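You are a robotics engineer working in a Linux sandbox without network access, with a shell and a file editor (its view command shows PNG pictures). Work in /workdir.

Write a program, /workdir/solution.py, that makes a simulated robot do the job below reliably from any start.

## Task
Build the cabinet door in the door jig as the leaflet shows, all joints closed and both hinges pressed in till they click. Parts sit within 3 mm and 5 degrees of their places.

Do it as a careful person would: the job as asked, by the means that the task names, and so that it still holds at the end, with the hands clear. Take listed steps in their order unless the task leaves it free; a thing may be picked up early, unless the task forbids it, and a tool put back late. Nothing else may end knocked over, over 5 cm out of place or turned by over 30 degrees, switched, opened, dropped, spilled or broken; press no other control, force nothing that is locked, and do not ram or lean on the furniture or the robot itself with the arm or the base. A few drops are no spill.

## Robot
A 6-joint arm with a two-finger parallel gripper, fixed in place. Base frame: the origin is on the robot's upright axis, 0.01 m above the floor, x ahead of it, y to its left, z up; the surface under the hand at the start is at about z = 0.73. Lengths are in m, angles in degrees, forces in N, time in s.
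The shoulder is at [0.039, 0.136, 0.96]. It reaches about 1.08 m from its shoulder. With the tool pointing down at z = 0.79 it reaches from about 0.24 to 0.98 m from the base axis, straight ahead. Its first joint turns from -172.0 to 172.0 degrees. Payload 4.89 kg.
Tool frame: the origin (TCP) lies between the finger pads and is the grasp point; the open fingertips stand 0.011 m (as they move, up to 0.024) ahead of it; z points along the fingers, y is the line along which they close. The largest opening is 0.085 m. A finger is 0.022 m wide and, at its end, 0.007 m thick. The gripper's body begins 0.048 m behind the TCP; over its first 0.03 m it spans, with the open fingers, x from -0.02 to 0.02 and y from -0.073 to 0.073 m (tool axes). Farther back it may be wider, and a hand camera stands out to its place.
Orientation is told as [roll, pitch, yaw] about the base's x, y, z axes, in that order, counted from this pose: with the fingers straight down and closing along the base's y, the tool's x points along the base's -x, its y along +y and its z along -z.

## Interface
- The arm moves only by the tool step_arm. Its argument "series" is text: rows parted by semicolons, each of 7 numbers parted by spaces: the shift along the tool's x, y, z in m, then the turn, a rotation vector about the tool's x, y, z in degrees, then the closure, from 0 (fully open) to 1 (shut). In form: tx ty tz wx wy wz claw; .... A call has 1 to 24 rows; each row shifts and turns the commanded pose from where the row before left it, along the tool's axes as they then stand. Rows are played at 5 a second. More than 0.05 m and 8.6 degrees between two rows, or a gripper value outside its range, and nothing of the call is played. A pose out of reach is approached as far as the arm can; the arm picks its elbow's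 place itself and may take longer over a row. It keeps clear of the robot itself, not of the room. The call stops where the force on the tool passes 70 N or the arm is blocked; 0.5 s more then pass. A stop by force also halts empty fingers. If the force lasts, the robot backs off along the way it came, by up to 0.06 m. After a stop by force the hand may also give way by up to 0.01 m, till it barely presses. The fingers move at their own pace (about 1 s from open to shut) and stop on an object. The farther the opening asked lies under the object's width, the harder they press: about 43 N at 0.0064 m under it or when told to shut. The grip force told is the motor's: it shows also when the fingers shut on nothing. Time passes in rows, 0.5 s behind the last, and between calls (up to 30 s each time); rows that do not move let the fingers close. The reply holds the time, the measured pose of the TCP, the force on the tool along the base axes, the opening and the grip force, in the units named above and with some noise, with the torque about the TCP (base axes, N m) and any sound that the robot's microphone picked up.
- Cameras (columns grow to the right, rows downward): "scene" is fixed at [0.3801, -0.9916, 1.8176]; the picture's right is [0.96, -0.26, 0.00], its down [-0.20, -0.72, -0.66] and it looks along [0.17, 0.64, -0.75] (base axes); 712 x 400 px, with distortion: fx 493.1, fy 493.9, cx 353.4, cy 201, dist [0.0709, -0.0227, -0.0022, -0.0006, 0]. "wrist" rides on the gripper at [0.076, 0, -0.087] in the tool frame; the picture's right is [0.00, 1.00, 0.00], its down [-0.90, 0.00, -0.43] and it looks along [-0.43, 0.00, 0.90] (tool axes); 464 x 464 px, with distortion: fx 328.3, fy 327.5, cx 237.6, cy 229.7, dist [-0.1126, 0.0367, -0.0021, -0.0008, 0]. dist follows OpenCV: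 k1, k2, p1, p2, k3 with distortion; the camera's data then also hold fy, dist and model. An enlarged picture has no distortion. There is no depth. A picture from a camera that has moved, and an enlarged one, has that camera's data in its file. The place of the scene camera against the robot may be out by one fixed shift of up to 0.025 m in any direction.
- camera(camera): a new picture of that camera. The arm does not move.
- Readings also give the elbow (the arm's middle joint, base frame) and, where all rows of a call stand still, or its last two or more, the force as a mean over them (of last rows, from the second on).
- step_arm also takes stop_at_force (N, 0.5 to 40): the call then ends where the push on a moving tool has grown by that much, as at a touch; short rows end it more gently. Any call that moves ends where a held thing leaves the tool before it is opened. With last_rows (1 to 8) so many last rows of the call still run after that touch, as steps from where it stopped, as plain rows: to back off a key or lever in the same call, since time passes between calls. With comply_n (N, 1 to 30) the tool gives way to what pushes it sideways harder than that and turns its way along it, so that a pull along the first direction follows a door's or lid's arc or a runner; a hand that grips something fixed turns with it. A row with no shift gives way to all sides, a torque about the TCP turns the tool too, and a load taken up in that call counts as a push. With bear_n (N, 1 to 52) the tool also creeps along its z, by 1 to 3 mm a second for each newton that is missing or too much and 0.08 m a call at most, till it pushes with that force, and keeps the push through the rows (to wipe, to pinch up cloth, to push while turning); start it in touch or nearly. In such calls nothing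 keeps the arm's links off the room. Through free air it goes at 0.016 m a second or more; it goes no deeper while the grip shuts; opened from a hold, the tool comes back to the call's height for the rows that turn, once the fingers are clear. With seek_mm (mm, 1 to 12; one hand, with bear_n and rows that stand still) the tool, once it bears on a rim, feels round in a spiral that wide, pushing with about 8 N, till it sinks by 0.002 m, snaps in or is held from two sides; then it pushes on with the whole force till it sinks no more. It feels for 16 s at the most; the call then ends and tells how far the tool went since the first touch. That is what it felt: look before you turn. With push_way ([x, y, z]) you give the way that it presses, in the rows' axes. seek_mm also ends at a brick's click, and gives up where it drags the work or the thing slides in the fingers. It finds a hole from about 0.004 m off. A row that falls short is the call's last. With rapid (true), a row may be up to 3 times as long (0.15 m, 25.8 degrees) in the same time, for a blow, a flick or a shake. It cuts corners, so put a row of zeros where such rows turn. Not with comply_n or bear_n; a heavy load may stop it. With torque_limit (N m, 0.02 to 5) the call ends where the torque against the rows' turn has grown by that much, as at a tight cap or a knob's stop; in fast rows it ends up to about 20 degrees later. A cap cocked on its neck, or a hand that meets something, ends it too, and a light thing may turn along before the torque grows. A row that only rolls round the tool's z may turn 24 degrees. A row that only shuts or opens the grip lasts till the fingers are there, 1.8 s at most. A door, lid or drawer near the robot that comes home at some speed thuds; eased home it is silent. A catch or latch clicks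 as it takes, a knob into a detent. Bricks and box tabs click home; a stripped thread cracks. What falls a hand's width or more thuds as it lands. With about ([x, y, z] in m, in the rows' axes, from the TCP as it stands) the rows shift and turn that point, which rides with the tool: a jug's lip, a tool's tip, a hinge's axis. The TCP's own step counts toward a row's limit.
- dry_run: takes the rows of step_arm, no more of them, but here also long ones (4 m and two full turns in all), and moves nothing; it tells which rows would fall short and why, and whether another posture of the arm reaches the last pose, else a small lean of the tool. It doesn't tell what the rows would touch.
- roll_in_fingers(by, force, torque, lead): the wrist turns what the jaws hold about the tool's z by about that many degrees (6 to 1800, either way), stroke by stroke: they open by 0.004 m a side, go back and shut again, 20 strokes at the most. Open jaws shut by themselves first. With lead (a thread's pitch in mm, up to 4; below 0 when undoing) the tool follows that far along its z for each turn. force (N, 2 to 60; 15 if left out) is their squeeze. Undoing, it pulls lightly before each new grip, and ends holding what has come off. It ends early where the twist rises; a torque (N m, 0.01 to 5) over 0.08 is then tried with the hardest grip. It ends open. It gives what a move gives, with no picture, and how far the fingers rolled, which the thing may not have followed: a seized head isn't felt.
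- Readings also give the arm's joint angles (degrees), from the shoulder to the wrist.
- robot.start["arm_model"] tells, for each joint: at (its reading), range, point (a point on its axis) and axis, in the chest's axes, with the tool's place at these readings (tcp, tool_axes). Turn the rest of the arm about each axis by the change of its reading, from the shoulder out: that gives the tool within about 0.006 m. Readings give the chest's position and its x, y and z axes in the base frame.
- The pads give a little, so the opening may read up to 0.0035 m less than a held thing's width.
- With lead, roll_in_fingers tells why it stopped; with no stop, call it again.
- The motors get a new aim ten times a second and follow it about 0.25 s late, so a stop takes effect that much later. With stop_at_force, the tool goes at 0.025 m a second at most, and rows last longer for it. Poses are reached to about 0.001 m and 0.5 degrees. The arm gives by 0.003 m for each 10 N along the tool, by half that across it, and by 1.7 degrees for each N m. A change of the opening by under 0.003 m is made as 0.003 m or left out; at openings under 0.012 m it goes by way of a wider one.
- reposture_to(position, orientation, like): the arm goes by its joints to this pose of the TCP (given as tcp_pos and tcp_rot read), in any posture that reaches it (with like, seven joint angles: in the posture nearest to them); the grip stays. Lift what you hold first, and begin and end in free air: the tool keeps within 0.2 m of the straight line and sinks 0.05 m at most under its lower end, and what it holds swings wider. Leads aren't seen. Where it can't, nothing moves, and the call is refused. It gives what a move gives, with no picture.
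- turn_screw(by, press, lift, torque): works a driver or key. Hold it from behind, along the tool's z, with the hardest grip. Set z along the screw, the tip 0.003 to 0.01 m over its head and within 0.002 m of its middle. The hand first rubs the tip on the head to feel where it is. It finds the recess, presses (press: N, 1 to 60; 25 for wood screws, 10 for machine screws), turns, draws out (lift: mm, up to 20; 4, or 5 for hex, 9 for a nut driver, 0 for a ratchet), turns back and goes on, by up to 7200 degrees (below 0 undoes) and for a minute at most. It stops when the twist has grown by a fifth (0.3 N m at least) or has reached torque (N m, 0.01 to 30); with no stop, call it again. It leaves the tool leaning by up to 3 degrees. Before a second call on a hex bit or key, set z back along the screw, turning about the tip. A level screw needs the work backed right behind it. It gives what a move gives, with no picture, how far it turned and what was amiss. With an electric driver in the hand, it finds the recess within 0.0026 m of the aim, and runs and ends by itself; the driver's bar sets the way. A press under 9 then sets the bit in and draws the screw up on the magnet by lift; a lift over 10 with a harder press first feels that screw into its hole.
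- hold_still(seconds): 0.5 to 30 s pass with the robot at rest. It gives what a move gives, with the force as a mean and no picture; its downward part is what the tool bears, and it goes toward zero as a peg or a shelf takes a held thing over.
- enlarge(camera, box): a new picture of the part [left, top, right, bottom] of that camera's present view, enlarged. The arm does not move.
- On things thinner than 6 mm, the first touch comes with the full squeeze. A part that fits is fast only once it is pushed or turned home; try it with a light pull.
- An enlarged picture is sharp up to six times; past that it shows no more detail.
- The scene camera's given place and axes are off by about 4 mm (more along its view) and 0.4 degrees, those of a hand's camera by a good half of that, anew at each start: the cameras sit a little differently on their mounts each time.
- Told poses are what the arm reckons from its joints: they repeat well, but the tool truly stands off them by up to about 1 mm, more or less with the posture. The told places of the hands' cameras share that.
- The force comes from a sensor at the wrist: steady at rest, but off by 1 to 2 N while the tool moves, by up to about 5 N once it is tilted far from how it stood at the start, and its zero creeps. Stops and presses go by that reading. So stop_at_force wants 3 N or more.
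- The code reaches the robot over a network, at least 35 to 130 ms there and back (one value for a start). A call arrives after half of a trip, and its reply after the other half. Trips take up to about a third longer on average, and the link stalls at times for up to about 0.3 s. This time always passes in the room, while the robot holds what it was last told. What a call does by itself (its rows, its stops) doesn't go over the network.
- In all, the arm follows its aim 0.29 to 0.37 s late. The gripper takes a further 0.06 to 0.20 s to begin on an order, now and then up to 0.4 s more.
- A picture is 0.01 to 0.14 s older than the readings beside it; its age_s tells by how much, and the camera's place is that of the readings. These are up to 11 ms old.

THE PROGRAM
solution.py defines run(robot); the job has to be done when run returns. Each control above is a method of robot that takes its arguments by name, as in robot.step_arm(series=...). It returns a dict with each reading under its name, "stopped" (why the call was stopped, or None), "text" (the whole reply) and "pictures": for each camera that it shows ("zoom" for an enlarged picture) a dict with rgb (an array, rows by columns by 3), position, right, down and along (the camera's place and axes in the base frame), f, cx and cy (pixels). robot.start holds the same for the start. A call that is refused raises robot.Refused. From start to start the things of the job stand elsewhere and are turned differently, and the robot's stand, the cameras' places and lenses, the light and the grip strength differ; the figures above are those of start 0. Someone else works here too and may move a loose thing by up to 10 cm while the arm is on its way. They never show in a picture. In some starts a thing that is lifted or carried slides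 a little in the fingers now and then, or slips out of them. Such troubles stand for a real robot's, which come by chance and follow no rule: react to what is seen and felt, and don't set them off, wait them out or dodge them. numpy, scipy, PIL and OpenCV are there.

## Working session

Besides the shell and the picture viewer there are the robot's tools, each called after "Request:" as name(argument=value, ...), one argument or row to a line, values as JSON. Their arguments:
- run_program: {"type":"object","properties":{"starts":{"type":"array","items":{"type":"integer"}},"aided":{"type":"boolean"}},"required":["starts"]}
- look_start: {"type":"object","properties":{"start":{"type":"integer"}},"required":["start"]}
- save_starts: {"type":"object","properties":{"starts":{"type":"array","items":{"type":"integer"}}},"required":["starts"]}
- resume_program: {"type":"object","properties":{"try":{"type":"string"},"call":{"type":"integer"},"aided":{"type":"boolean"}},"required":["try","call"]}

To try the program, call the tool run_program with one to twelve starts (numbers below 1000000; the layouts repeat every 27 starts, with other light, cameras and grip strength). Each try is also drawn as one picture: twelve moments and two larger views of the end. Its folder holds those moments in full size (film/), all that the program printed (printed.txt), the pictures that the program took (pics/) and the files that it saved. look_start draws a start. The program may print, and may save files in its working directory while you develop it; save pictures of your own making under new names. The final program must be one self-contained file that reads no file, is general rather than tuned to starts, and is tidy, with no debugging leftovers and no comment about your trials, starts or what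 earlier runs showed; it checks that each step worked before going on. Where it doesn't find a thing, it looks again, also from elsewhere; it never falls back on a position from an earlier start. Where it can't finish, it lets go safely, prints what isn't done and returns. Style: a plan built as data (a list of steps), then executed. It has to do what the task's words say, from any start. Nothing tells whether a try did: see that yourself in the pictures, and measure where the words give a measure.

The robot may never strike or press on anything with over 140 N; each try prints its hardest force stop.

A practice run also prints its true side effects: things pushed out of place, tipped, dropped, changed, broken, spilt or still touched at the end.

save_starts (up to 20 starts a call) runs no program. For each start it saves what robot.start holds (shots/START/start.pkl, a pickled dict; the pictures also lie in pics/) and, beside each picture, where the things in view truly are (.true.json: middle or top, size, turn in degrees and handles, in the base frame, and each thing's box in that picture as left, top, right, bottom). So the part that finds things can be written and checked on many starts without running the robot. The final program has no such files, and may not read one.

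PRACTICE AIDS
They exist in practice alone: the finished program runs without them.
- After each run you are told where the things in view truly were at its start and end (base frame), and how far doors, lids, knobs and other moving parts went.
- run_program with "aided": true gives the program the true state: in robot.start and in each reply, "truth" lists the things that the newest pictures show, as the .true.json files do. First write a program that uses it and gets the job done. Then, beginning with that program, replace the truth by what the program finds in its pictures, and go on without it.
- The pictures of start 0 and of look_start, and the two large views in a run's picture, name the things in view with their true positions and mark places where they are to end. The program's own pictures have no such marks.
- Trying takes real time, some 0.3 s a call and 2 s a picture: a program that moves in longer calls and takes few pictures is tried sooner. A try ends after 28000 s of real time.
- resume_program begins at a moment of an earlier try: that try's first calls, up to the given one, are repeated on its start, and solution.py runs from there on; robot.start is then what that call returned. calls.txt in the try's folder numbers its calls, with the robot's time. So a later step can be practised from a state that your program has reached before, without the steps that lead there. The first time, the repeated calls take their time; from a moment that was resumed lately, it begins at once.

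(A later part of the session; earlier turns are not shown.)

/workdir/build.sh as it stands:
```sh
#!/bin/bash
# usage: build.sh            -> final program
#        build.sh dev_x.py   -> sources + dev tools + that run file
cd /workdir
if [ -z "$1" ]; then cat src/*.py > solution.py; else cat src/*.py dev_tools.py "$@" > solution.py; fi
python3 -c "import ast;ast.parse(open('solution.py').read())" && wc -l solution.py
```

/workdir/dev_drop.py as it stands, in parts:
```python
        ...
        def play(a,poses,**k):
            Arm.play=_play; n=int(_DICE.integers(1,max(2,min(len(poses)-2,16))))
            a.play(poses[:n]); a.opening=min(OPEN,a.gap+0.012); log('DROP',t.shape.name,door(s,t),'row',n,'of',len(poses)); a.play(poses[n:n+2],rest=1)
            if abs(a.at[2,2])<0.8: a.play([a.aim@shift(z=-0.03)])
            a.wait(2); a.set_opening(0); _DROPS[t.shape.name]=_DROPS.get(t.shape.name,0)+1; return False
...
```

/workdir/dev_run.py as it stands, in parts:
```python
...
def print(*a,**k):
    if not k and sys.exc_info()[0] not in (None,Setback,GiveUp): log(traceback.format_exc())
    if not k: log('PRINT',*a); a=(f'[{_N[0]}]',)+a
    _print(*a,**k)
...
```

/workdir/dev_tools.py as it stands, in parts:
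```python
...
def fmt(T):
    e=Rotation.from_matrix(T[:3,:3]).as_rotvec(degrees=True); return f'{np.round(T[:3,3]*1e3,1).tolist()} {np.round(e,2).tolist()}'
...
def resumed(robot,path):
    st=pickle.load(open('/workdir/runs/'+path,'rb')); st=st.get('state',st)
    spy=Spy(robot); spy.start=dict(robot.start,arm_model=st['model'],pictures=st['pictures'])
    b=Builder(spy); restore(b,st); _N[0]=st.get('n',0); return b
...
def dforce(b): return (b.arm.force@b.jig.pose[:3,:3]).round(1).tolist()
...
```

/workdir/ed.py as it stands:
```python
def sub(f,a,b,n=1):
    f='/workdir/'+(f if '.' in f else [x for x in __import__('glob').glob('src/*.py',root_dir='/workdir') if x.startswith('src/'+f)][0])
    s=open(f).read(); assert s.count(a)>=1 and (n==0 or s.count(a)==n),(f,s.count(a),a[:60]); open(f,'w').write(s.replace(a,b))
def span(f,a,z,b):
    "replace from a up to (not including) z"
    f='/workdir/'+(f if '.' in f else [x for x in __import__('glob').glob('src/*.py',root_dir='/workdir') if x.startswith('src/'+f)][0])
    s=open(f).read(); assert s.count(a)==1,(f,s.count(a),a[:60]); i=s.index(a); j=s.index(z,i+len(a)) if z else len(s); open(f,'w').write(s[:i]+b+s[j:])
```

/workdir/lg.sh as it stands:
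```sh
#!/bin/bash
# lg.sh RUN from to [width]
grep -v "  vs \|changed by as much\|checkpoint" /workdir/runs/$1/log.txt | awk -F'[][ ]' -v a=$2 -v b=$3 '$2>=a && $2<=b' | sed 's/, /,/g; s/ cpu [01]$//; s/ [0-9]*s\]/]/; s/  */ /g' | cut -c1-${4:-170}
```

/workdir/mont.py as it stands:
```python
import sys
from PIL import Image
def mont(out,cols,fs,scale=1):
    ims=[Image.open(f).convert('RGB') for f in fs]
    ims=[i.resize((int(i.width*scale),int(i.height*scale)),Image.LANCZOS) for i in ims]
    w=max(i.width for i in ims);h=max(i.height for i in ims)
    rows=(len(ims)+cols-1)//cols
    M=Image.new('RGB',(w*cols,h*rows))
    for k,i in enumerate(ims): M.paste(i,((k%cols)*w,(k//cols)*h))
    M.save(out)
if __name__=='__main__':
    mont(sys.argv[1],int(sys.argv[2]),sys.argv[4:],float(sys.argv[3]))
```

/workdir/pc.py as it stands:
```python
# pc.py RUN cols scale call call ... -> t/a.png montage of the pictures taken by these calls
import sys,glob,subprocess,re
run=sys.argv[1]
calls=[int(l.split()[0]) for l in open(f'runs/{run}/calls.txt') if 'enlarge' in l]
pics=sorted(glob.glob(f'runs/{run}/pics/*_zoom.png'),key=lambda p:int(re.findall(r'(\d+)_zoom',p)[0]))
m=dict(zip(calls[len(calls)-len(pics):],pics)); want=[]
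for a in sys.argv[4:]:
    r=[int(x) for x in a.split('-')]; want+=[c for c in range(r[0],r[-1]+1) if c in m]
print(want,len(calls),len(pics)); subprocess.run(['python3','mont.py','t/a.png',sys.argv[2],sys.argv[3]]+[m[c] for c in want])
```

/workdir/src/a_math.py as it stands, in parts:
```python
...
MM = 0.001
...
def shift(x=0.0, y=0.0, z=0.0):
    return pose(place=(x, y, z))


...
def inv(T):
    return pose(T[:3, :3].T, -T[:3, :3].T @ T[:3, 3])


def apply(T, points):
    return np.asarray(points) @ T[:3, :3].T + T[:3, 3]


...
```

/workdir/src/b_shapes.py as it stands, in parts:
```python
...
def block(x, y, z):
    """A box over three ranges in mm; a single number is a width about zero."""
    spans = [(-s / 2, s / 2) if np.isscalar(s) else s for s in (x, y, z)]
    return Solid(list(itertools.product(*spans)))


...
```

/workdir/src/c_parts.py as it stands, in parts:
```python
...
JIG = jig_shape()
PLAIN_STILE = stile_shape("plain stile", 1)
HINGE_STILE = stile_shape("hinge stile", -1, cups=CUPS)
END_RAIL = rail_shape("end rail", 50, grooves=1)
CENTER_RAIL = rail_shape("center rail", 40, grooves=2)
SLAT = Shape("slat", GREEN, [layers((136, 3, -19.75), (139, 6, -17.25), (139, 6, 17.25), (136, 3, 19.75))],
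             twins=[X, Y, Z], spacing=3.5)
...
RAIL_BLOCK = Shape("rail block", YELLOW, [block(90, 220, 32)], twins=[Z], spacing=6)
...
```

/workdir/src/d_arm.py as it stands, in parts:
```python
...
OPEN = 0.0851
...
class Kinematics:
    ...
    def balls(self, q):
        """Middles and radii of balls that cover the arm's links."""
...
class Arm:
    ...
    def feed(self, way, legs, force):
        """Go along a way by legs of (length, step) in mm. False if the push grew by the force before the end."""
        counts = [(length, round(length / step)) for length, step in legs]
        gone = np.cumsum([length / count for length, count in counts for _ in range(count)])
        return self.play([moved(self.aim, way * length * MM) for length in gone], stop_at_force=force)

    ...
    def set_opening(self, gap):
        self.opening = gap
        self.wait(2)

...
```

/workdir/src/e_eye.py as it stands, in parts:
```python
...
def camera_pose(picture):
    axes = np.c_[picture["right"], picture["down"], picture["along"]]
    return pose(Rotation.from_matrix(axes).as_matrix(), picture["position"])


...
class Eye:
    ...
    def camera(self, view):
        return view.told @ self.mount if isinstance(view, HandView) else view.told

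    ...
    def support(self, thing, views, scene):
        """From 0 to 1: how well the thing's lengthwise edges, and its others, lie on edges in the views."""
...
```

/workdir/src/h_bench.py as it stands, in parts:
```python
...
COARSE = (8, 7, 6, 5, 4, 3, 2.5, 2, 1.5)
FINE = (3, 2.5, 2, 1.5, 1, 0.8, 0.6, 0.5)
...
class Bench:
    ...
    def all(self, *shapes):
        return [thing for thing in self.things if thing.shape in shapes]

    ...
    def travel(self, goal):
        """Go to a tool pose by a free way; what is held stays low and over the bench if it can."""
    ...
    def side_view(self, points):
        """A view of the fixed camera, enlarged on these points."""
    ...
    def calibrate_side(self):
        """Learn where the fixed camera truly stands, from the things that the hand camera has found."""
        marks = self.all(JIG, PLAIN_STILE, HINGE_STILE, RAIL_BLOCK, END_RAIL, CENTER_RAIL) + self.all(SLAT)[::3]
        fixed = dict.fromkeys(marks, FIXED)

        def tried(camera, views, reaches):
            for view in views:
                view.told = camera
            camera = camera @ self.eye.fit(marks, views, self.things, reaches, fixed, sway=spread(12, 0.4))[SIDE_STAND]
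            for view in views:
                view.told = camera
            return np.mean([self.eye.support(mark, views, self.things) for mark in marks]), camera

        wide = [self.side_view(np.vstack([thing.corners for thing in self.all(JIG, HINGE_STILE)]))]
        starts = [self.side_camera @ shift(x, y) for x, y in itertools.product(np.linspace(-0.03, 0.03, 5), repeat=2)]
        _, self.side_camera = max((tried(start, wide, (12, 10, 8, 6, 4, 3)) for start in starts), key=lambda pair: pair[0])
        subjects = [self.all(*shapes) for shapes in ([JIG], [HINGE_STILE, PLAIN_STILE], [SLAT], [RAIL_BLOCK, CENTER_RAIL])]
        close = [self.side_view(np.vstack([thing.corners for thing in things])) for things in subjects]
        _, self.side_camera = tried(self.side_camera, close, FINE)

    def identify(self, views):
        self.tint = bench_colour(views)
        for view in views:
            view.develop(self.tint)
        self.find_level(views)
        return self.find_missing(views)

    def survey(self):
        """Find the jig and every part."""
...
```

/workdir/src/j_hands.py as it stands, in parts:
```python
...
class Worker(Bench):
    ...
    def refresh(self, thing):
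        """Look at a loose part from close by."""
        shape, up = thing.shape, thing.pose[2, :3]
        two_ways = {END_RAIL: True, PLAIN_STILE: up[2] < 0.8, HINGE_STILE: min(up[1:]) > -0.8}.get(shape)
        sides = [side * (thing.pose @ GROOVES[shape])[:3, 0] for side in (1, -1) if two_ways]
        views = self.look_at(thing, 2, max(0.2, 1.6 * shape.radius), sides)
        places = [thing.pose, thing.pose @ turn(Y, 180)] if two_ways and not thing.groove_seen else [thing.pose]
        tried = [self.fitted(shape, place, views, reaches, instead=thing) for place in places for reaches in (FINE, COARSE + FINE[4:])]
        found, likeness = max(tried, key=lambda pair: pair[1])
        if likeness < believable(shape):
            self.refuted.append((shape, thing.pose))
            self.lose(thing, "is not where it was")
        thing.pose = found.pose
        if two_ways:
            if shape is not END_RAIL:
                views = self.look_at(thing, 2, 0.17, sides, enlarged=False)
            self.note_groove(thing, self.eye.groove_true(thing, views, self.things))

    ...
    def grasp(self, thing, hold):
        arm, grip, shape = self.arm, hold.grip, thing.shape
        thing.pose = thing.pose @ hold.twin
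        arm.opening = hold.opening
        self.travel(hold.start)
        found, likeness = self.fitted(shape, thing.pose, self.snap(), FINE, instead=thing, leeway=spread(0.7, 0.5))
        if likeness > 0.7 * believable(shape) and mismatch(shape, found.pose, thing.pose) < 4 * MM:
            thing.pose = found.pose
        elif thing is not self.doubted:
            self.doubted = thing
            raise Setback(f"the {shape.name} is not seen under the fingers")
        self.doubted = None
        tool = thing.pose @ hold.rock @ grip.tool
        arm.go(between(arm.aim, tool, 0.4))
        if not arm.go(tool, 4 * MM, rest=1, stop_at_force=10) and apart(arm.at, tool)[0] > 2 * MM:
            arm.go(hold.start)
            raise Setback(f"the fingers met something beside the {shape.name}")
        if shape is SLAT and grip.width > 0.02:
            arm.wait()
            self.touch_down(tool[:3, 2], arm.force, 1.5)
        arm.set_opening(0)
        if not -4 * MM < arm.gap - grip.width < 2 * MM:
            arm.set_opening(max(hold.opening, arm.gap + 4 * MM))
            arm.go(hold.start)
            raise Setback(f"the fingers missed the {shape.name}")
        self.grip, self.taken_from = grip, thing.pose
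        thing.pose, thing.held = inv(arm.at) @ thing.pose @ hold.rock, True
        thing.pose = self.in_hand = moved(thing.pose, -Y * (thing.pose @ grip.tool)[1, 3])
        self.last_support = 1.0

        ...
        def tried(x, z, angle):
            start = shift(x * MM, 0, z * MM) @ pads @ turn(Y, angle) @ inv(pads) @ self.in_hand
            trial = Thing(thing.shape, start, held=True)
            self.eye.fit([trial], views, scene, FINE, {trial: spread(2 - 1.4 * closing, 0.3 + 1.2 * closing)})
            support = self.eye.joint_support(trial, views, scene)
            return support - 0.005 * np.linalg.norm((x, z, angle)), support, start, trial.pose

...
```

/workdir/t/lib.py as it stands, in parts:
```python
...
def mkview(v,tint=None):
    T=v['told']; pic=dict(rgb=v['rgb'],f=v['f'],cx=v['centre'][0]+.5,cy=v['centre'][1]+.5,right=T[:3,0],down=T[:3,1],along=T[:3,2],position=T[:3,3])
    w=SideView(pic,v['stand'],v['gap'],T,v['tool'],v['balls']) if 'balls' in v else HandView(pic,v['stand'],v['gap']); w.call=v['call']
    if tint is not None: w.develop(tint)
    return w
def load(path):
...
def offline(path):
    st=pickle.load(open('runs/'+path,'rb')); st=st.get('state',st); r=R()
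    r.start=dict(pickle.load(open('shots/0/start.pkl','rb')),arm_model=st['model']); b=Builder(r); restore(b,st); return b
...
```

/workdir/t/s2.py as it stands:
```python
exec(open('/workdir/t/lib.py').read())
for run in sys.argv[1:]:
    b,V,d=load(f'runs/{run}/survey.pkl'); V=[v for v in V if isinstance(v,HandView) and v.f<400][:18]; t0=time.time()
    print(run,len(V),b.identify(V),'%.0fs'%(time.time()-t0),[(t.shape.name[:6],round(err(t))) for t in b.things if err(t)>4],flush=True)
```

View /workdir/t/a.png

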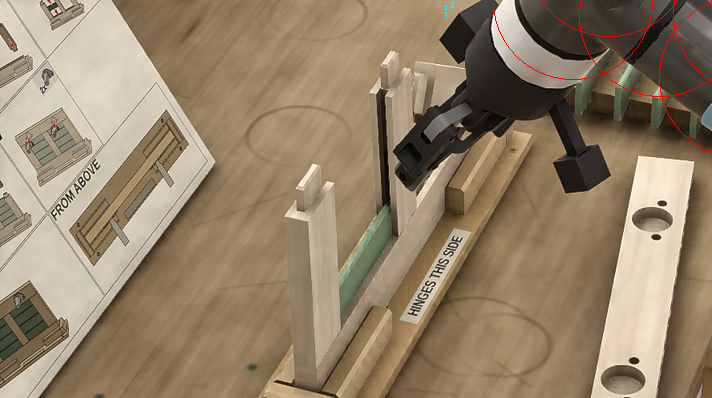

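```bash
cd /workdir && for r in runs/02[4-8]_* runs/03[23]_*; do echo -n "$(basename $r): "; grep -h "not where\|not seen under" $r/printed.txt | sed 's/fit the [^:]*: the //; s/is not where it was/W/; s/is not seen under the fingers/U/' | head -4 | tr '\n' ' '; echo; done | awk 'NF>1' | cut -c1-130; python3 pc.py 033_start35 3 0.6 424 417 432
```

```text
024_start9: [670] cup hinge W 
025_start1: [641] cup hinge W 
025_start2: [634] slat W 
026_start10: [654] cup hinge W 
026_start5: [159] end rail U 
026_start6: [200] end rail U [209] end rail W 
026_start7: [66] cup hinge U [228] end rail U [824] cup hinge U 
026_start8: [99] center rail U [712] cup hinge W 
027_start12: [918] slat W [1545] slat W 
027_start14: [625] plain stile W 
027_start15: [633] slat W 
027_start16: [691] slat W [710] slat U [718] slat W [971] slat W 
027_start27: [293] center rail W 
028_start12: [448] slat W 
028_start14: [228] end rail W 
032_start29: [241] end rail U [249] end rail W [710] slat W [743] slat W 
032_start31: [928] end rail W [1391] slat U [1476] slat W [1511] slat W 
032_start32: [416] plain stile W [431] plain stile W [446] plain stile W [461] plain stile W 
032_start41: [674] slat W 
033_start30: [119] center rail U [127] center rail W [1010] cup hinge U 
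033_start33: [719] slat W [857] hinge stile W [907] hinge stile W [940] hinge stile W 
033_start35: [232] center rail U [240] center rail W [1488] slat W 
033_start36: [582] slat W [703] slat W [745] slat W [1465] slat W 
033_start40: [995] slat W [1956] cup hinge W [1973] cup hinge W [1990] cup hinge W 
[424, 432] 909 909
```

View /workdir/t/a.png

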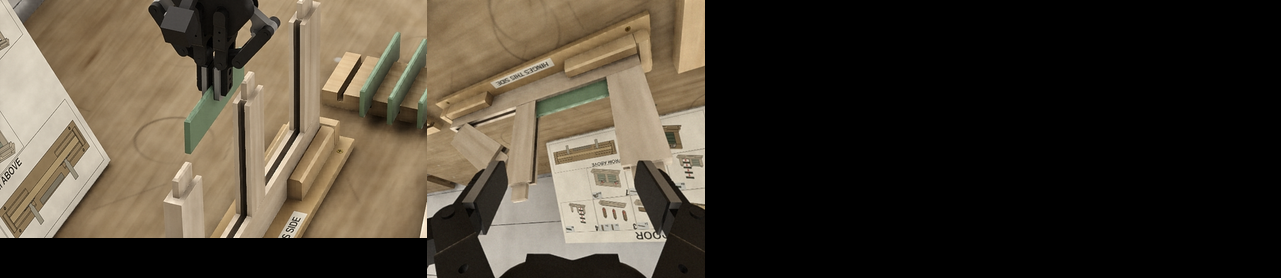

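```bash
cd /workdir && cat > dev_x.py <<'EOF'
def run(robot):
    b=resumed(robot,'033_start35/ck434.pkl'); goal=b.arm.aim; b.arm.aim=b.arm.at
    def show(tag):
        r=robot.camera(camera='scene')
        print(tag,[((apply(inv(b.jig.pose),t['centre'])*1e3).round().tolist(),t['tilt']) for t in r['truth'] if t['name']=='end rail'][0],dforce(b))
    show('start'); b.arm.set_opening(.018); show('opened')
    b.arm.play([b.arm.aim @ shift(z=-back * MM) for back in (4, 10, 18, 30, 50)], rest=2); show('up')
    b.travel(goal); show('travelled'); b.arm.set_opening(OPEN); show('open')
EOF
./build.sh dev_x.py
```

```text
2346 solution.py
```

Request:
resume_program(
  try="033_start35",
  call=427,
  aided=true,
)

```text
start 35: the program ran to its end; ended at 582 s after 9 calls; force stops 0; side effects: none; picture: runs/037_start35/film.png
truly, at the start (base frame, m): plain stile middle [0.751, -0.147, 0.771], turned -96.0 degrees; end rail middle [0.737, 0.329, 0.755], turned 4.0 degrees; end rail middle [0.912, 0.318, 0.755], turned 26.0 degrees; center rail middle [0.684, 0.077, 0.755], turned 89.0 degrees; door slat middle [0.623, -0.469, 0.775], turned -96.0 degrees; door slat middle [0.659, -0.474, 0.775], turned -96.0 degrees; door slat middle [0.694, -0.479, 0.775], turned -96.0 degrees; door slat middle [0.73, -0.481, 0.775], turned -96.0 degrees; door slat middle [0.766, -0.488, 0.775], turned -96.0 degrees; door slat middle [0.802, -0.488, 0.775], turned -96.0 degrees; door slat middle [0.837, -0.495, 0.775], turned -96.0 degrees; door slat middle [0.873, -0.501, 0.775], turned -96.0 degrees; hinge stile middle [0.647, -0.161, 0.755], turned -86.0 degrees; cup hinge middle [0.805, 0.356, 0.756], turned 99.0 degrees; cup hinge middle [0.68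, 0.151, 0.756], turned 175.0 degrees
truly, at the end (base frame, m): plain stile middle [0.855, -0.159, 0.783], turned -96.0 degrees; end rail middle [0.84, -0.257, 0.87], turned 87.0 degrees; end rail middle [0.874, 0.01, 0.88], turned -96.0 degrees; center rail middle [0.855, -0.155, 0.88], turned -98.0 degrees; door slat middle [0.672, -0.474, 0.775], turned -97.0 degrees; door slat middle [0.708, -0.481, 0.775], turned -97.0 degrees; door slat middle [0.744, -0.481, 0.775], turned -97.0 degrees; door slat middle [0.864, -0.076, 0.819], turned -96.0 degrees; hinge stile middle [0.647, -0.161, 0.755], turned -86.0 degrees; cup hinge middle [0.805, 0.356, 0.756], turned 99.0 degrees; cup hinge middle [0.68, 0.151, 0.756], turned 175.0 degrees; rail block middle [0.839, 0.145, 0.762], turned -96.0 degrees; door leaflet middle [1.175, -0.075, 0.878], turned -96.0 degrees
start ([102.0, -4.0, 113.0], 52) [-0.8, 0.3, -0.1]
opened ([99.0, -4.0, 112.0], 55) [-0.1, 0.2, 0.4]
up ([99.0, -4.0, 112.0], 55) [-0.1, -0.0, -0.5]
travelled ([99.0, -4.0, 112.0], 55) [-0.0, -1.4, 0.4]
open ([99.0, -4.0, 112.0], 55) [-0.3, -1.3, 0.4]
```

```bash
cd /workdir && cat > dev_x.py <<'EOF'
def run(robot):
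    b=resumed(robot,'033_start35/ck434.pkl'); b.arm.aim=b.arm.at; b.arm.opening=0
    def show(tag):
        r=robot.camera(camera='scene'); b.side_view(apply(b.jig.pose,block((-150,350),(-200,50),(0,450)).corners))
        print(tag,r['time'],[((apply(inv(b.jig.pose),t['centre'])*1e3).round().tolist(),t['tilt']) for t in r['truth'] if t['name']=='end rail'][0],dforce(b))
    show(0)
    for i in range(6): b.arm.feed(-Z,[(21,4)],4); show(i+1)
    print((apply(inv(b.jig.pose),b.arm.kinematics.balls(b.arm.angles)[0])*1e3).round()[6:].tolist())
EOF
./build.sh dev_x.py
```

```text
2346 solution.py
```

Request:
resume_program(
  try="033_start35",
  call=424,
  aided=true,
)

```text
start 35: the program crashed; ended at 562 s after 2 calls; force stops 0; side effects: cd slat is still touched; picture: runs/038_start35/film.png
truly, at the start (base frame, m): plain stile middle [0.751, -0.147, 0.771], turned -96.0 degrees; end rail middle [0.737, 0.329, 0.755], turned 4.0 degrees; end rail middle [0.912, 0.318, 0.755], turned 26.0 degrees; center rail middle [0.684, 0.077, 0.755], turned 89.0 degrees; door slat middle [0.623, -0.469, 0.775], turned -96.0 degrees; door slat middle [0.659, -0.474, 0.775], turned -96.0 degrees; door slat middle [0.694, -0.479, 0.775], turned -96.0 degrees; door slat middle [0.73, -0.481, 0.775], turned -96.0 degrees; door slat middle [0.766, -0.488, 0.775], turned -96.0 degrees; door slat middle [0.802, -0.488, 0.775], turned -96.0 degrees; door slat middle [0.837, -0.495, 0.775], turned -96.0 degrees; door slat middle [0.873, -0.501, 0.775], turned -96.0 degrees; hinge stile middle [0.647, -0.161, 0.755], turned -86.0 degrees; cup hinge middle [0.805, 0.356, 0.756], turned 99.0 degrees; cup hinge middle [0.68, 0.151, 0.756], turned 175.0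 degrees
truly, at the end (base frame, m): plain stile middle [0.855, -0.158, 0.783], turned -96.0 degrees; end rail middle [0.836, -0.327, 0.88], turned 83.0 degrees; end rail middle [0.874, 0.011, 0.88], turned -97.0 degrees; center rail middle [0.855, -0.159, 0.88], turned -96.0 degrees; door slat middle [0.564, -0.462, 0.775], turned -97.0 degrees; door slat middle [0.601, -0.467, 0.775], turned -97.0 degrees; door slat middle [0.636, -0.472, 0.775], turned -97.0 degrees; door slat middle [0.672, -0.474, 0.775], turned -97.0 degrees; door slat middle [0.708, -0.481, 0.775], turned -97.0 degrees; door slat middle [0.744, -0.481, 0.775], turned -97.0 degrees; door slat middle [0.78, -0.488, 0.775], turned -97.0 degrees; door slat middle [0.865, -0.077, 0.998], turned -96.0 degrees; hinge stile middle [0.647, -0.161, 0.755], turned -86.0 degrees; cup hinge middle [0.805, 0.356, 0.756], turned 99.0 degrees; cup hinge middle [0.68, 0.151, 0.756], turned 175.0 degrees; rail block middle [0.839, 0.145, 0.762], turned -96.0 degrees
Traceback (most recent call last):
  File "solution.py", line 2344, in run
    show(0)
    ~~~~^^^
  File "solution.py", line 2343, in show
    print(tag,r['time'],[((apply(inv(b.jig.pose),t['centre'])*1e3).round().tolist(),t['tilt']) for t in r['truth'] if t['name']=='end rail'][0],dforce(b))
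              ~^^^^^^^^
KeyError: 'time'
```

```bash
cd /workdir && sed -i "s/r\['time'\]/b.arm.reading.get('time')/" dev_x.py && ./build.sh dev_x.py
```

```text
2346 solution.py
```

Request:
resume_program(
  try="033_start35",
  call=424,
  aided=true,
)

```text
start 35: the program ran to its end; ended at 574 s after 20 calls; force stops 0; side effects: cd slat is still touched; picture: runs/039_start35/film.png
truly, at the start (base frame, m): plain stile middle [0.751, -0.147, 0.771], turned -96.0 degrees; end rail middle [0.737, 0.329, 0.755], turned 4.0 degrees; end rail middle [0.912, 0.318, 0.755], turned 26.0 degrees; center rail middle [0.684, 0.077, 0.755], turned 89.0 degrees; door slat middle [0.623, -0.469, 0.775], turned -96.0 degrees; door slat middle [0.659, -0.474, 0.775], turned -96.0 degrees; door slat middle [0.694, -0.479, 0.775], turned -96.0 degrees; door slat middle [0.73, -0.481, 0.775], turned -96.0 degrees; door slat middle [0.766, -0.488, 0.775], turned -96.0 degrees; door slat middle [0.802, -0.488, 0.775], turned -96.0 degrees; door slat middle [0.837, -0.495, 0.775], turned -96.0 degrees; door slat middle [0.873, -0.501, 0.775], turned -96.0 degrees; hinge stile middle [0.647, -0.161, 0.755], turned -86.0 degrees; cup hinge middle [0.805, 0.356, 0.756], turned 99.0 degrees; cup hinge middle [0.68, 0.151, 0.756], turned 175.0 degrees
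truly, at the end (base frame, m): plain stile middle [0.855, -0.158, 0.783], turned -96.0 degrees; end rail middle [0.836, -0.327, 0.88], turned 83.0 degrees; end rail middle [0.874, 0.01, 0.88], turned -96.0 degrees; center rail middle [0.855, -0.159, 0.88], turned -97.0 degrees; door slat middle [0.564, -0.462, 0.775], turned -97.0 degrees; door slat middle [0.601, -0.467, 0.775], turned -97.0 degrees; door slat middle [0.636, -0.472, 0.775], turned -97.0 degrees; door slat middle [0.672, -0.474, 0.775], turned -97.0 degrees; door slat middle [0.708, -0.481, 0.775], turned -97.0 degrees; door slat middle [0.744, -0.481, 0.775], turned -97.0 degrees; door slat middle [0.78, -0.488, 0.775], turned -97.0 degrees; door slat middle [0.865, -0.077, 0.872], turned -96.0 degrees; hinge stile middle [0.647, -0.161, 0.755], turned -86.0 degrees; cup hinge middle [0.805, 0.356, 0.756], turned 99.0 degrees; cup hinge middle [0.68, 0.151, 0.756], turned 175.0 degrees; rail block middle [0.839, 0.145, 0.762], turned -96.0 degrees
0 562.1 ([169.0, -0.0, 122.0], 0) [0.2, 0.0, -0.6]
1 564.1 ([169.0, -0.0, 122.0], 0) [0.3, -0.3, 0.1]
2 566.0 ([169.0, -0.0, 122.0], 0) [-0.1, -0.4, -0.2]
3 567.9 ([169.0, -0.0, 122.0], 0) [0.2, 0.0, 0.2]
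4 569.8 ([169.0, -0.0, 122.0], 0) [0.2, -0.4, 0.6]
5 571.8 ([169.0, -0.0, 122.0], 0) [-0.2, 0.4, 0.0]
6 573.7 ([169.0, -0.0, 122.0], 0) [-0.3, 0.5, 0.2]
[[3.0, -304.0, 434.0], [10.0, -259.0, 422.0], [17.0, -213.0, 409.0], [24.0, -168.0, 397.0], [32.0, -123.0, 384.0], [53.0, -127.0, 384.0], [-31.0, -113.0, 384.0], [-96.0, -118.0, 384.0], [-86.0, -54.0, 385.0], [-78.0, -5.0, 400.0], [-79.0, -4.0, 345.0]]
```

```bash
cd /workdir && ./lg.sh 033_start40 676 790 150 | grep -v "door \[\|stops so far\|touch_down\|groove\|find_m" | awk 'NR<=34' | cut -c1-125; echo; ./lg.sh 033_start40 1590 1690 150 | grep -v "stops so far\|touch_down\|groove\|find_m" | awk 'NR<=24' | cut -c1-140
```

```text
[676] DROP slat [344.0,-156.8,134.4] [0.1,0.09,-167.76] row 6 of 41
[677] ! heard: thud [-0.6,-0.3,0.5] 0.018
[679] PRINT fit the right slat 2: the slat slipped out of the fingers
[691] next_move slat seat=True cost 0.1 grip [0.0,0.0,28.0] [0.0,180.0,0.0] open 24 rock 0
[697] refresh slat [685.1,-304.0,763.5] [0.23,0.19,103.08] [0.1,0.0,2.5]
[697] next_move slat seat=True cost 0.1 grip [0.0,0.0,28.0] [0.0,180.0,0.0] open 24 rock 0
[703] take gap 6.0/6.0
[712] held slat [-0.4,0.0,0.6] [-0.23,0.07,0.29] 0.73/0.22 err [0.1,0.3,3.0] cpu 2
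[722] held slat [-0.0,0.0,-0.4] [0.09,0.3,-0.01] 0.83/0.24 err [0.5,0.7,1.7] 
[722] line_up goal [-0.0,0.2,-0.4] [-0.01,0.15,-0.23] at [0.1,0.1,139.6] [0.11,0.52,0.08] cpu 3
[724] feed True [847.6,-65.7,894.3] [124.83,129.49,0.23] F [-0.3 0.1 0.7] T [-0.01 -0.02 -0.01]
[725] lower True [82.8,0.3,111.9] [0.11,0.52,0.08] [-0.1,-0.3,0.6] cpu 3
[732] joined right slat 2 True home 1.00 else 0.85
[732] true door slat [82.3,0.6,101.1] 92.0 0
[732] true door slat [82.3,-0.4,61.1] 92.0 0
[732] true door slat [-81.8,0.4,179.0] 92.0 0
[732] true door slat [-82.8,-0.6,140.0] 92.0 0
[732] true door slat [-82.8,0.4,101.0] 92.0 0
[732] true door slat [-80.8,-0.7,61.0] 92.0 0
[732] inspect right slat 2 None None
[732] STEP fit the right slat 3 t=1146
[732] next_move slat seat=True cost 0.0 grip [0.0,0.0,28.0] [0.0,180.0,0.0] open 24 rock 0
[738] refresh slat [753.7,-409.9,772.3] [0.26,0.09,116.88] [-0.3,0.1,1.3]
[738] next_move slat seat=True cost 0.0 grip [0.0,0.0,28.0] [0.0,180.0,0.0] open 24 rock 0
[745] take gap 6.0/6.0
[754] held slat [-0.3,0.0,0.2] [-0.18,0.47,0.01] 0.80/0.25 err [0.7,-0.3,1.2] cpu 2
[764] held slat [-0.1,0.0,0.8] [0.06,0.24,-0.02] 0.82/0.23 err [0.1,0.1,2.2] 
[773] held slat [0.0,0.0,-0.1] [0.03,-0.09,-0.01] 0.81/0.29 err [0.3,0.6,1.7] 
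[773] line_up goal [0.4,0.2,-0.4] [-0.02,0.15,-0.26] at [0.2,-0.1,100.0] [0.18,0.3,-0.32] cpu 3
[775] feed False [847.7,-66.3,923.6] [125.13,128.9,0.34] F [-0.5 0. 2. ] T [ 0.03 -0.05 -0.01]
[777] lower False [82.6,-0.2,240.2] [0.18,0.3,-0.32] [0.1,-0.6,-0.2] cpu 3
[784] held slat [0.0,-0.0,-0.1] [0.02,0.04,0.0] 0.84/0.33 err [0.2,0.6,2.0] 
[784] line_up goal [0.6,0.0,-0.4] [-0.0,0.12,-0.39] at [0.1,-0.2,100.4] [0.2,0.34,-0.32]
[786] feed False [847.5,-66.2,923.5] [125.13,128.9,0.34] F [0.1 0. 1.8] T [ 0.03 0.03 -0.01]

[1594] door [0.2,1.3,-0.2] [0.03,0.16,-0.02] side [-0.4 -1.4 -0.5] [[-0.0,-0.3,-0.1],[0.4,0.8,0.1],[0.0,0.9,0.2],[0.1,-0.8,-0.2]]
[1594] held hinge stile [0.2,0.1,-0.0] [-0.18,0.03,0.03] 0.92/0.33 err [1.1,0.8,1.0] 
[1602] door [0.5,1.0,0.1] [0.05,0.14,-0.05] side [-0.4 -1.2 -0.3] [[-0.0,-0.0,-0.0],[1.0,0.2,-0.1],[-0.1,1.0,0.2],[-0.2,-0.5,-0.1]]
[1602] held hinge stile [-0.2,0.3,0.1] [0.02,0.05,-0.16] 0.88/0.35 err [1.2,0.4,1.1] 
[1612] door [0.3,1.3,-0.3] [0.03,0.15,-0.02] side [-0.3 -1.4 -0.6] [[-0.0,-0.4,-0.1],[0.1,0.8,0.2],[-0.1,0.9,0.2],[-0.1,-0.8,-0.2]]
[1612] held hinge stile [0.2,-0.3,-0.1] [-0.02,-0.06,0.2] 0.93/0.33 err [1.4,0.7,1.1] 
[1625] door [0.3,1.2,0.2] [0.05,0.14,-0.01] side [-0.3 -1.4 -0.6] [[-0.0,-0.4,-0.1],[0.4,0.9,0.2],[0.1,0.9,0.2],[0.0,-0.9,-0.2]]
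[1625] held hinge stile [0.2,0.1,0.0] [0.06,0.01,-0.03] 0.91/0.32 err [1.2,0.7,0.6] 
[1635] door [0.1,1.4,-0.1] [0.04,0.18,-0.02] side [-0.4 -1.5 -0.8] [[-0.0,-0.4,-0.1],[0.2,0.8,0.2],[0.5,0.9,0.2],[0.1,-0.7,-0.2]]
[1635] held hinge stile [-0.1,-0.1,-0.0] [-0.11,0.01,0.01] 0.92/0.35 err [0.7,0.6,1.3] 
[1635] line_up goal [0.8,1.5,-0.1] [0.04,0.18,0.02] at [0.7,1.2,27.4] [-0.27,0.05,0.03] cpu 2
[1636] feed False [825.0,-13.9,994.1] [66.03,71.94,72.99] F [-5.6 2.3 3. ] T [-0.21 0.39 -0.48]
[1638] lower False [0.4,1.4,245.6] [-0.27,0.05,0.03] [-2.0,-5.4,0.6] cpu 2
[1644] door [0.3,1.3,0.2] [0.05,0.15,-0.02] side [-0.3 -1.5 -0.4] [[-0.0,-0.4,-0.1],[0.4,1.0,0.1],[-0.1,0.9,0.2],[0.1,-0.9,-0.2]]
[1644] held hinge stile [-0.0,0.1,0.0] [0.14,0.01,-0.08] 0.90/0.31 err [1.0,0.9,1.5] 
[1657] door [0.3,1.1,0.2] [0.06,0.13,-0.03] side [-0.4 -1.7 -0.3] [[-0.0,-0.6,-0.1],[0.3,0.8,0.1],[0.2,0.8,0.1],[-0.0,-0.5,-0.1]]
[1657] held hinge stile [0.0,-0.1,-0.0] [-0.11,-0.02,0.06] 0.92/0.31 err [1.2,0.4,0.9] 
[1670] door [0.4,1.1,-0.1] [0.04,0.16,-0.04] side [-0.4 -1.4 -0.6] [[-0.0,-0.3,-0.0],[0.2,0.7,0.1],[0.8,0.6,0.1],[-0.1,-0.6,-0.1]]
[1670] held hinge stile [0.1,-0.0,-0.0] [-0.04,0.01,0.05] 0.92/0.31 err [1.5,0.4,1.3] 
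[1670] line_up goal [1.1,1.1,-0.1] [0.04,0.16,0.53] at [0.9,1.0,27.3] [0.1,0.26,0.56]
[1671] feed False [824.8,-14.6,994.6] [65.73,71.86,73.77] F [-5.6 1.9 3.3] T [ 0. 0.42 -0.41]
[1673] lower False [1.0,1.1,246.1] [0.11,-0.04,0.56] [-2.1,-5.9,0.6]
[1679] door [0.3,1.2,0.1] [0.03,0.12,-0.02] side [-0.4 -1.2 -0. ] [[-0.0,-0.0,0.0],[0.2,0.2,-0.0],[0.0,1.1,0.2],[0.1,-0.6,-0.2]]
[1679] held hinge stile [0.1,0.2,0.1] [0.09,0.04,-0.11] 0.89/0.30 err [0.8,0.2,1.1] 
```

```bash
cd /workdir && for r in runs/033_* runs/032_* runs/028_*; do echo -n "$(basename $r) "; grep -h " survey " $r/log.txt | sed 's/.* side //; s/, /,/g' | tr '\n' ' '; grep " held " $r/log.txt | grep -o "[01]\.[0-9][0-9]/[01]\.[0-9][0-9]" | awk -F/ '{a+=$1;b+=$2;n++}END{if(n)printf "%.2f %.2f",a/n,b/n}'; echo; done; grep " held " runs/033_start40/log.txt | sed 's/ [0-9]*s\] *held//; s/\[[^]]*,[^]]*\]//g' | awk 'NR<30' | awk '{printf "%s ",$0}' | sed 's/err//g; s/cpu [0-9]*//g; s/  */ /g'; python3 mont.py t/a.png 2 1 runs/033_start40/v0773.jpg runs/033_start40/v1635.jpg
```

```text
033_start30 [-10.5,-9.8,5.2] [0.13,-0.24,-0.07] cpu 49 0.83 0.82
033_start33 [-12.4,1.5,8.1] [0.09,-0.17,0.24] cpu 55 0.76 0.75
033_start35 [-5.0,6.9,-12.0] [-0.08,-0.2,-0.1] cpu 46 0.76 0.80
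033_start36 [-6.7,6.9,-15.9] [0.17,-0.13,-0.04] cpu 55 0.81 0.77
033_start38 [-10.4,1.8,-6.8] [-0.23,0.14,0.27] cpu 52 0.83 0.71
033_start40 [-20.4,-2.4,-7.9] [-0.34,0.5,-0.01] cpu 48 0.85 0.37
032_start29 [7.2,-7.6,12.0] [0.06,-0.18,0.29] cpu 57 0.94 0.92
032_start31 [-7.3,0.2,-4.6] [-0.05,-0.17,0.26] cpu 50 0.82 0.77
032_start32 [-6.6,-0.8,-4.2] [0.02,-0.18,-0.24] cpu 53 0.86 0.40
032_start39 
032_start41 [-3.8,-4.8,8.8] [-0.06,0.1,0.18] cpu 51 0.77 0.83
032_start43 
028_start12 [-9.4,-7.0,7.7] [-0.42,-0.02,-0.08] cpu 44 0.85 0.75
028_start13 [-11.2,3.2,-3.9] [-0.23,0.36,-0.08] cpu 44 0.82 0.86
028_start14 [11.6,-0.0,4.8] [-0.06,0.13,-0.17] cpu 42 0.85 0.86
028_start15 [9.1,-5.4,2.8] [-0.11,0.11,-0.22] cpu 45 0.79 0.77
028_start16 [-4.0,-14.3,-16.2] [-0.98,-0.02,-0.49] cpu 47 0.85 0.47
028_start28 [-4.2,2.7,8.5] [-0.42,0.05,-0.22] cpu 48 0.61 0.89
 0.83/0.40 0.91/0.81 SLID 0.92/0.46 0.93/0.50 0.92/0.59 SLID 0.92/0.56 SLID 0.92/0.43 SLID 0.92/0.52 SLID 0.93/0.35 SLID 0.86/0.38 0.93/0.32 0.86/0.31 0.91/0.35 0.90/0.34 0.89/0.35 0.85/0.36 0.92/0.36 0.87/0.33 0.89/0.29 0.94/0.49 0.90/0.55 0.93/0.30 SLID 0.86/0.57 [340 636s] PRINT fit the right rail: the rail was held with its groove outward 0.78/0.54 0.94/0.29 0.94/0.26 0.84/0.30 0.87/0.28 
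```

View /workdir/t/a.png

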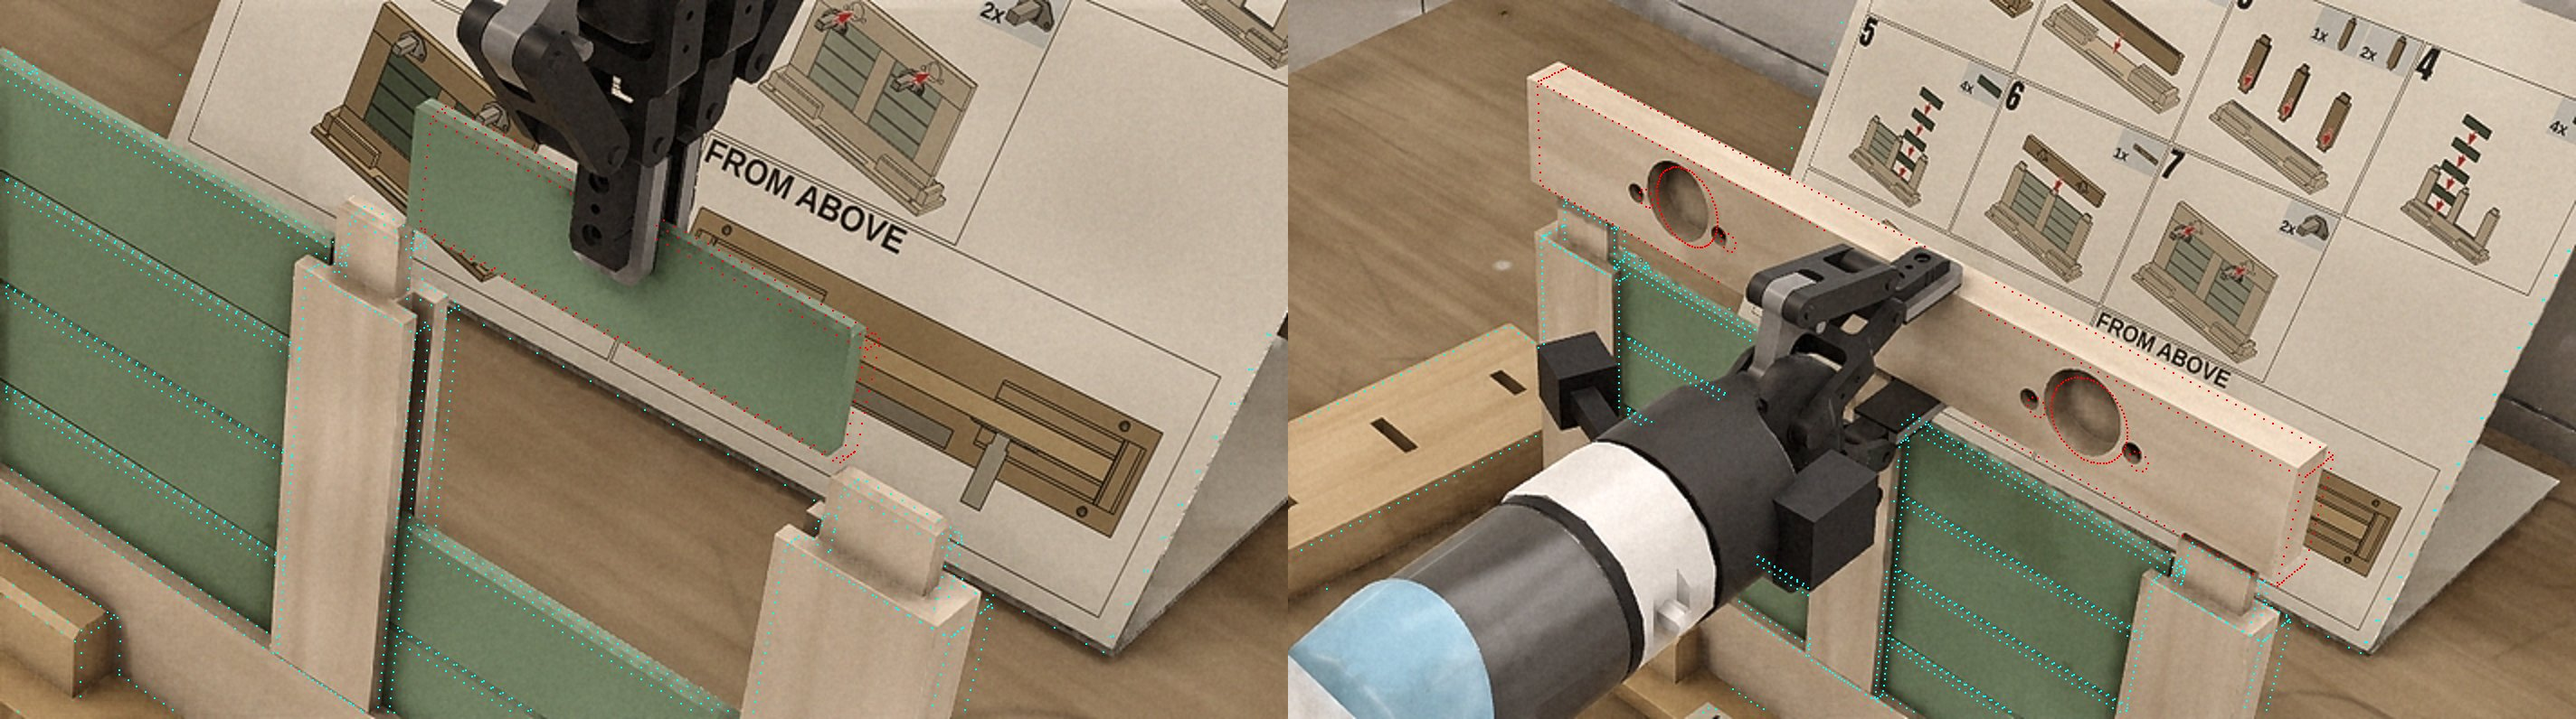

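```bash
cd /workdir && cat > t/c1.py <<'EOF'
exec(open('/workdir/t/lib.py').read())
for run in sys.argv[1:]:
    d=pickle.load(open(f'runs/{run}/survey.pkl','rb')); b=offline(f'{run}/survey.pkl'); old=b.side_camera; c0=camera_pose(d['start']['pictures']['scene'])
    S=[mkview(v,b.side_tint) for v in d['views'] if 'balls' in v]; it=iter(S); b.side_view=lambda p:next(it); b.side_camera=c0; t0=time.time()
    b.calibrate_side()
    def sup(c):
        for v in S: v.told=c
        return np.array([b.eye.support(m,S[1:],b.things) for m in b.all(JIG, PLAIN_STILE, HINGE_STILE, RAIL_BLOCK, END_RAIL, CENTER_RAIL) + b.all(SLAT)[::3]])
    print(run,'%.0fs'%(time.time()-t0),'%.2f'%sup(old).mean(),'-> %.2f'%sup(b.side_camera).mean(),(sup(b.side_camera)*10).round().astype(int),fmt(inv(c0)@b.side_camera).replace(', ',','),flush=True)
EOF
cat > /tmp/e.py <<'EOF'
from ed import *
span('h','        wide = [self.side_view(','    def identify(','''        def searched(views, step, count, reaches):
            offsets = itertools.product(step * (np.arange(count) - count // 2), repeat=2)
            return max((tried(self.side_camera @ shift(x, y), views, reaches) for x, y in offsets), key=lambda pair: pair[0])[1]

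        subjects = [JIG, HINGE_STILE], [JIG], [HINGE_STILE, PLAIN_STILE], [SLAT], [RAIL_BLOCK, CENTER_RAIL]
        wide, *close = [self.side_view(np.vstack([thing.corners for thing in self.all(*shapes)])) for shapes in subjects]
        self.side_camera = searched([wide], 15 * MM, 5, (12, 10, 8, 6, 4, 3))
        self.side_camera = searched(close, 7 * MM, 3, COARSE[1:7])
        self.side_camera = searched(close, 0, 1, FINE)

''')
EOF
PYTHONPATH=. python3 /tmp/e.py; export OMP_NUM_THREADS=1 OPENBLAS_NUM_THREADS=1; (python3 t/c1.py 028_start16 033_start38 033_start30 033_start33 > /tmp/a.txt 2>&1 &); python3 t/c1.py 033_start40 032_start32 033_start35 033_start36; sleep 20; cat /tmp/a.txt
```

```text
033_start40 5s 0.43 -> 0.81 [8 9 9 8 8 9 8 8 7 7] [-3.3,5.6,-0.3] [-0.07,-0.18,-0.04]
032_start32 5s 0.86 -> 0.86 [ 9 10  9  9  9  7  9  8  9  7] [-6.6,-0.8,-4.2] [0.02,-0.18,-0.24]
033_start35 5s 0.84 -> 0.84 [9 9 8 9 8 7 9 8 8 9] [-5.0,6.9,-12.0] [-0.08,-0.2,-0.1]
033_start36 4s 0.83 -> 0.83 [ 8 10  8  9  9  9  8  8  8  7] [-6.7,6.9,-15.9] [0.17,-0.13,-0.04]
028_start16 4s 0.50 -> 0.78 [8 9 9 9 7 9 8 4 7 8] [-5.0,6.6,-5.3] [0.07,-0.08,0.11]
033_start38 5s 0.82 -> 0.84 [8 9 8 9 9 8 8 8 8 8] [-10.7,4.1,-4.5] [-0.16,0.15,0.26]
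033_start30 3s 0.72 -> 0.72 [8 4 7 9 7 9 8 4 8 7] [-10.5,-9.8,5.2] [0.13,-0.24,-0.07]
033_start33 5s 0.86 -> 0.86 [ 8 10  8  8  9  9  9  8  8  8] [-12.4,1.5,8.1] [0.09,-0.17,0.24]
```

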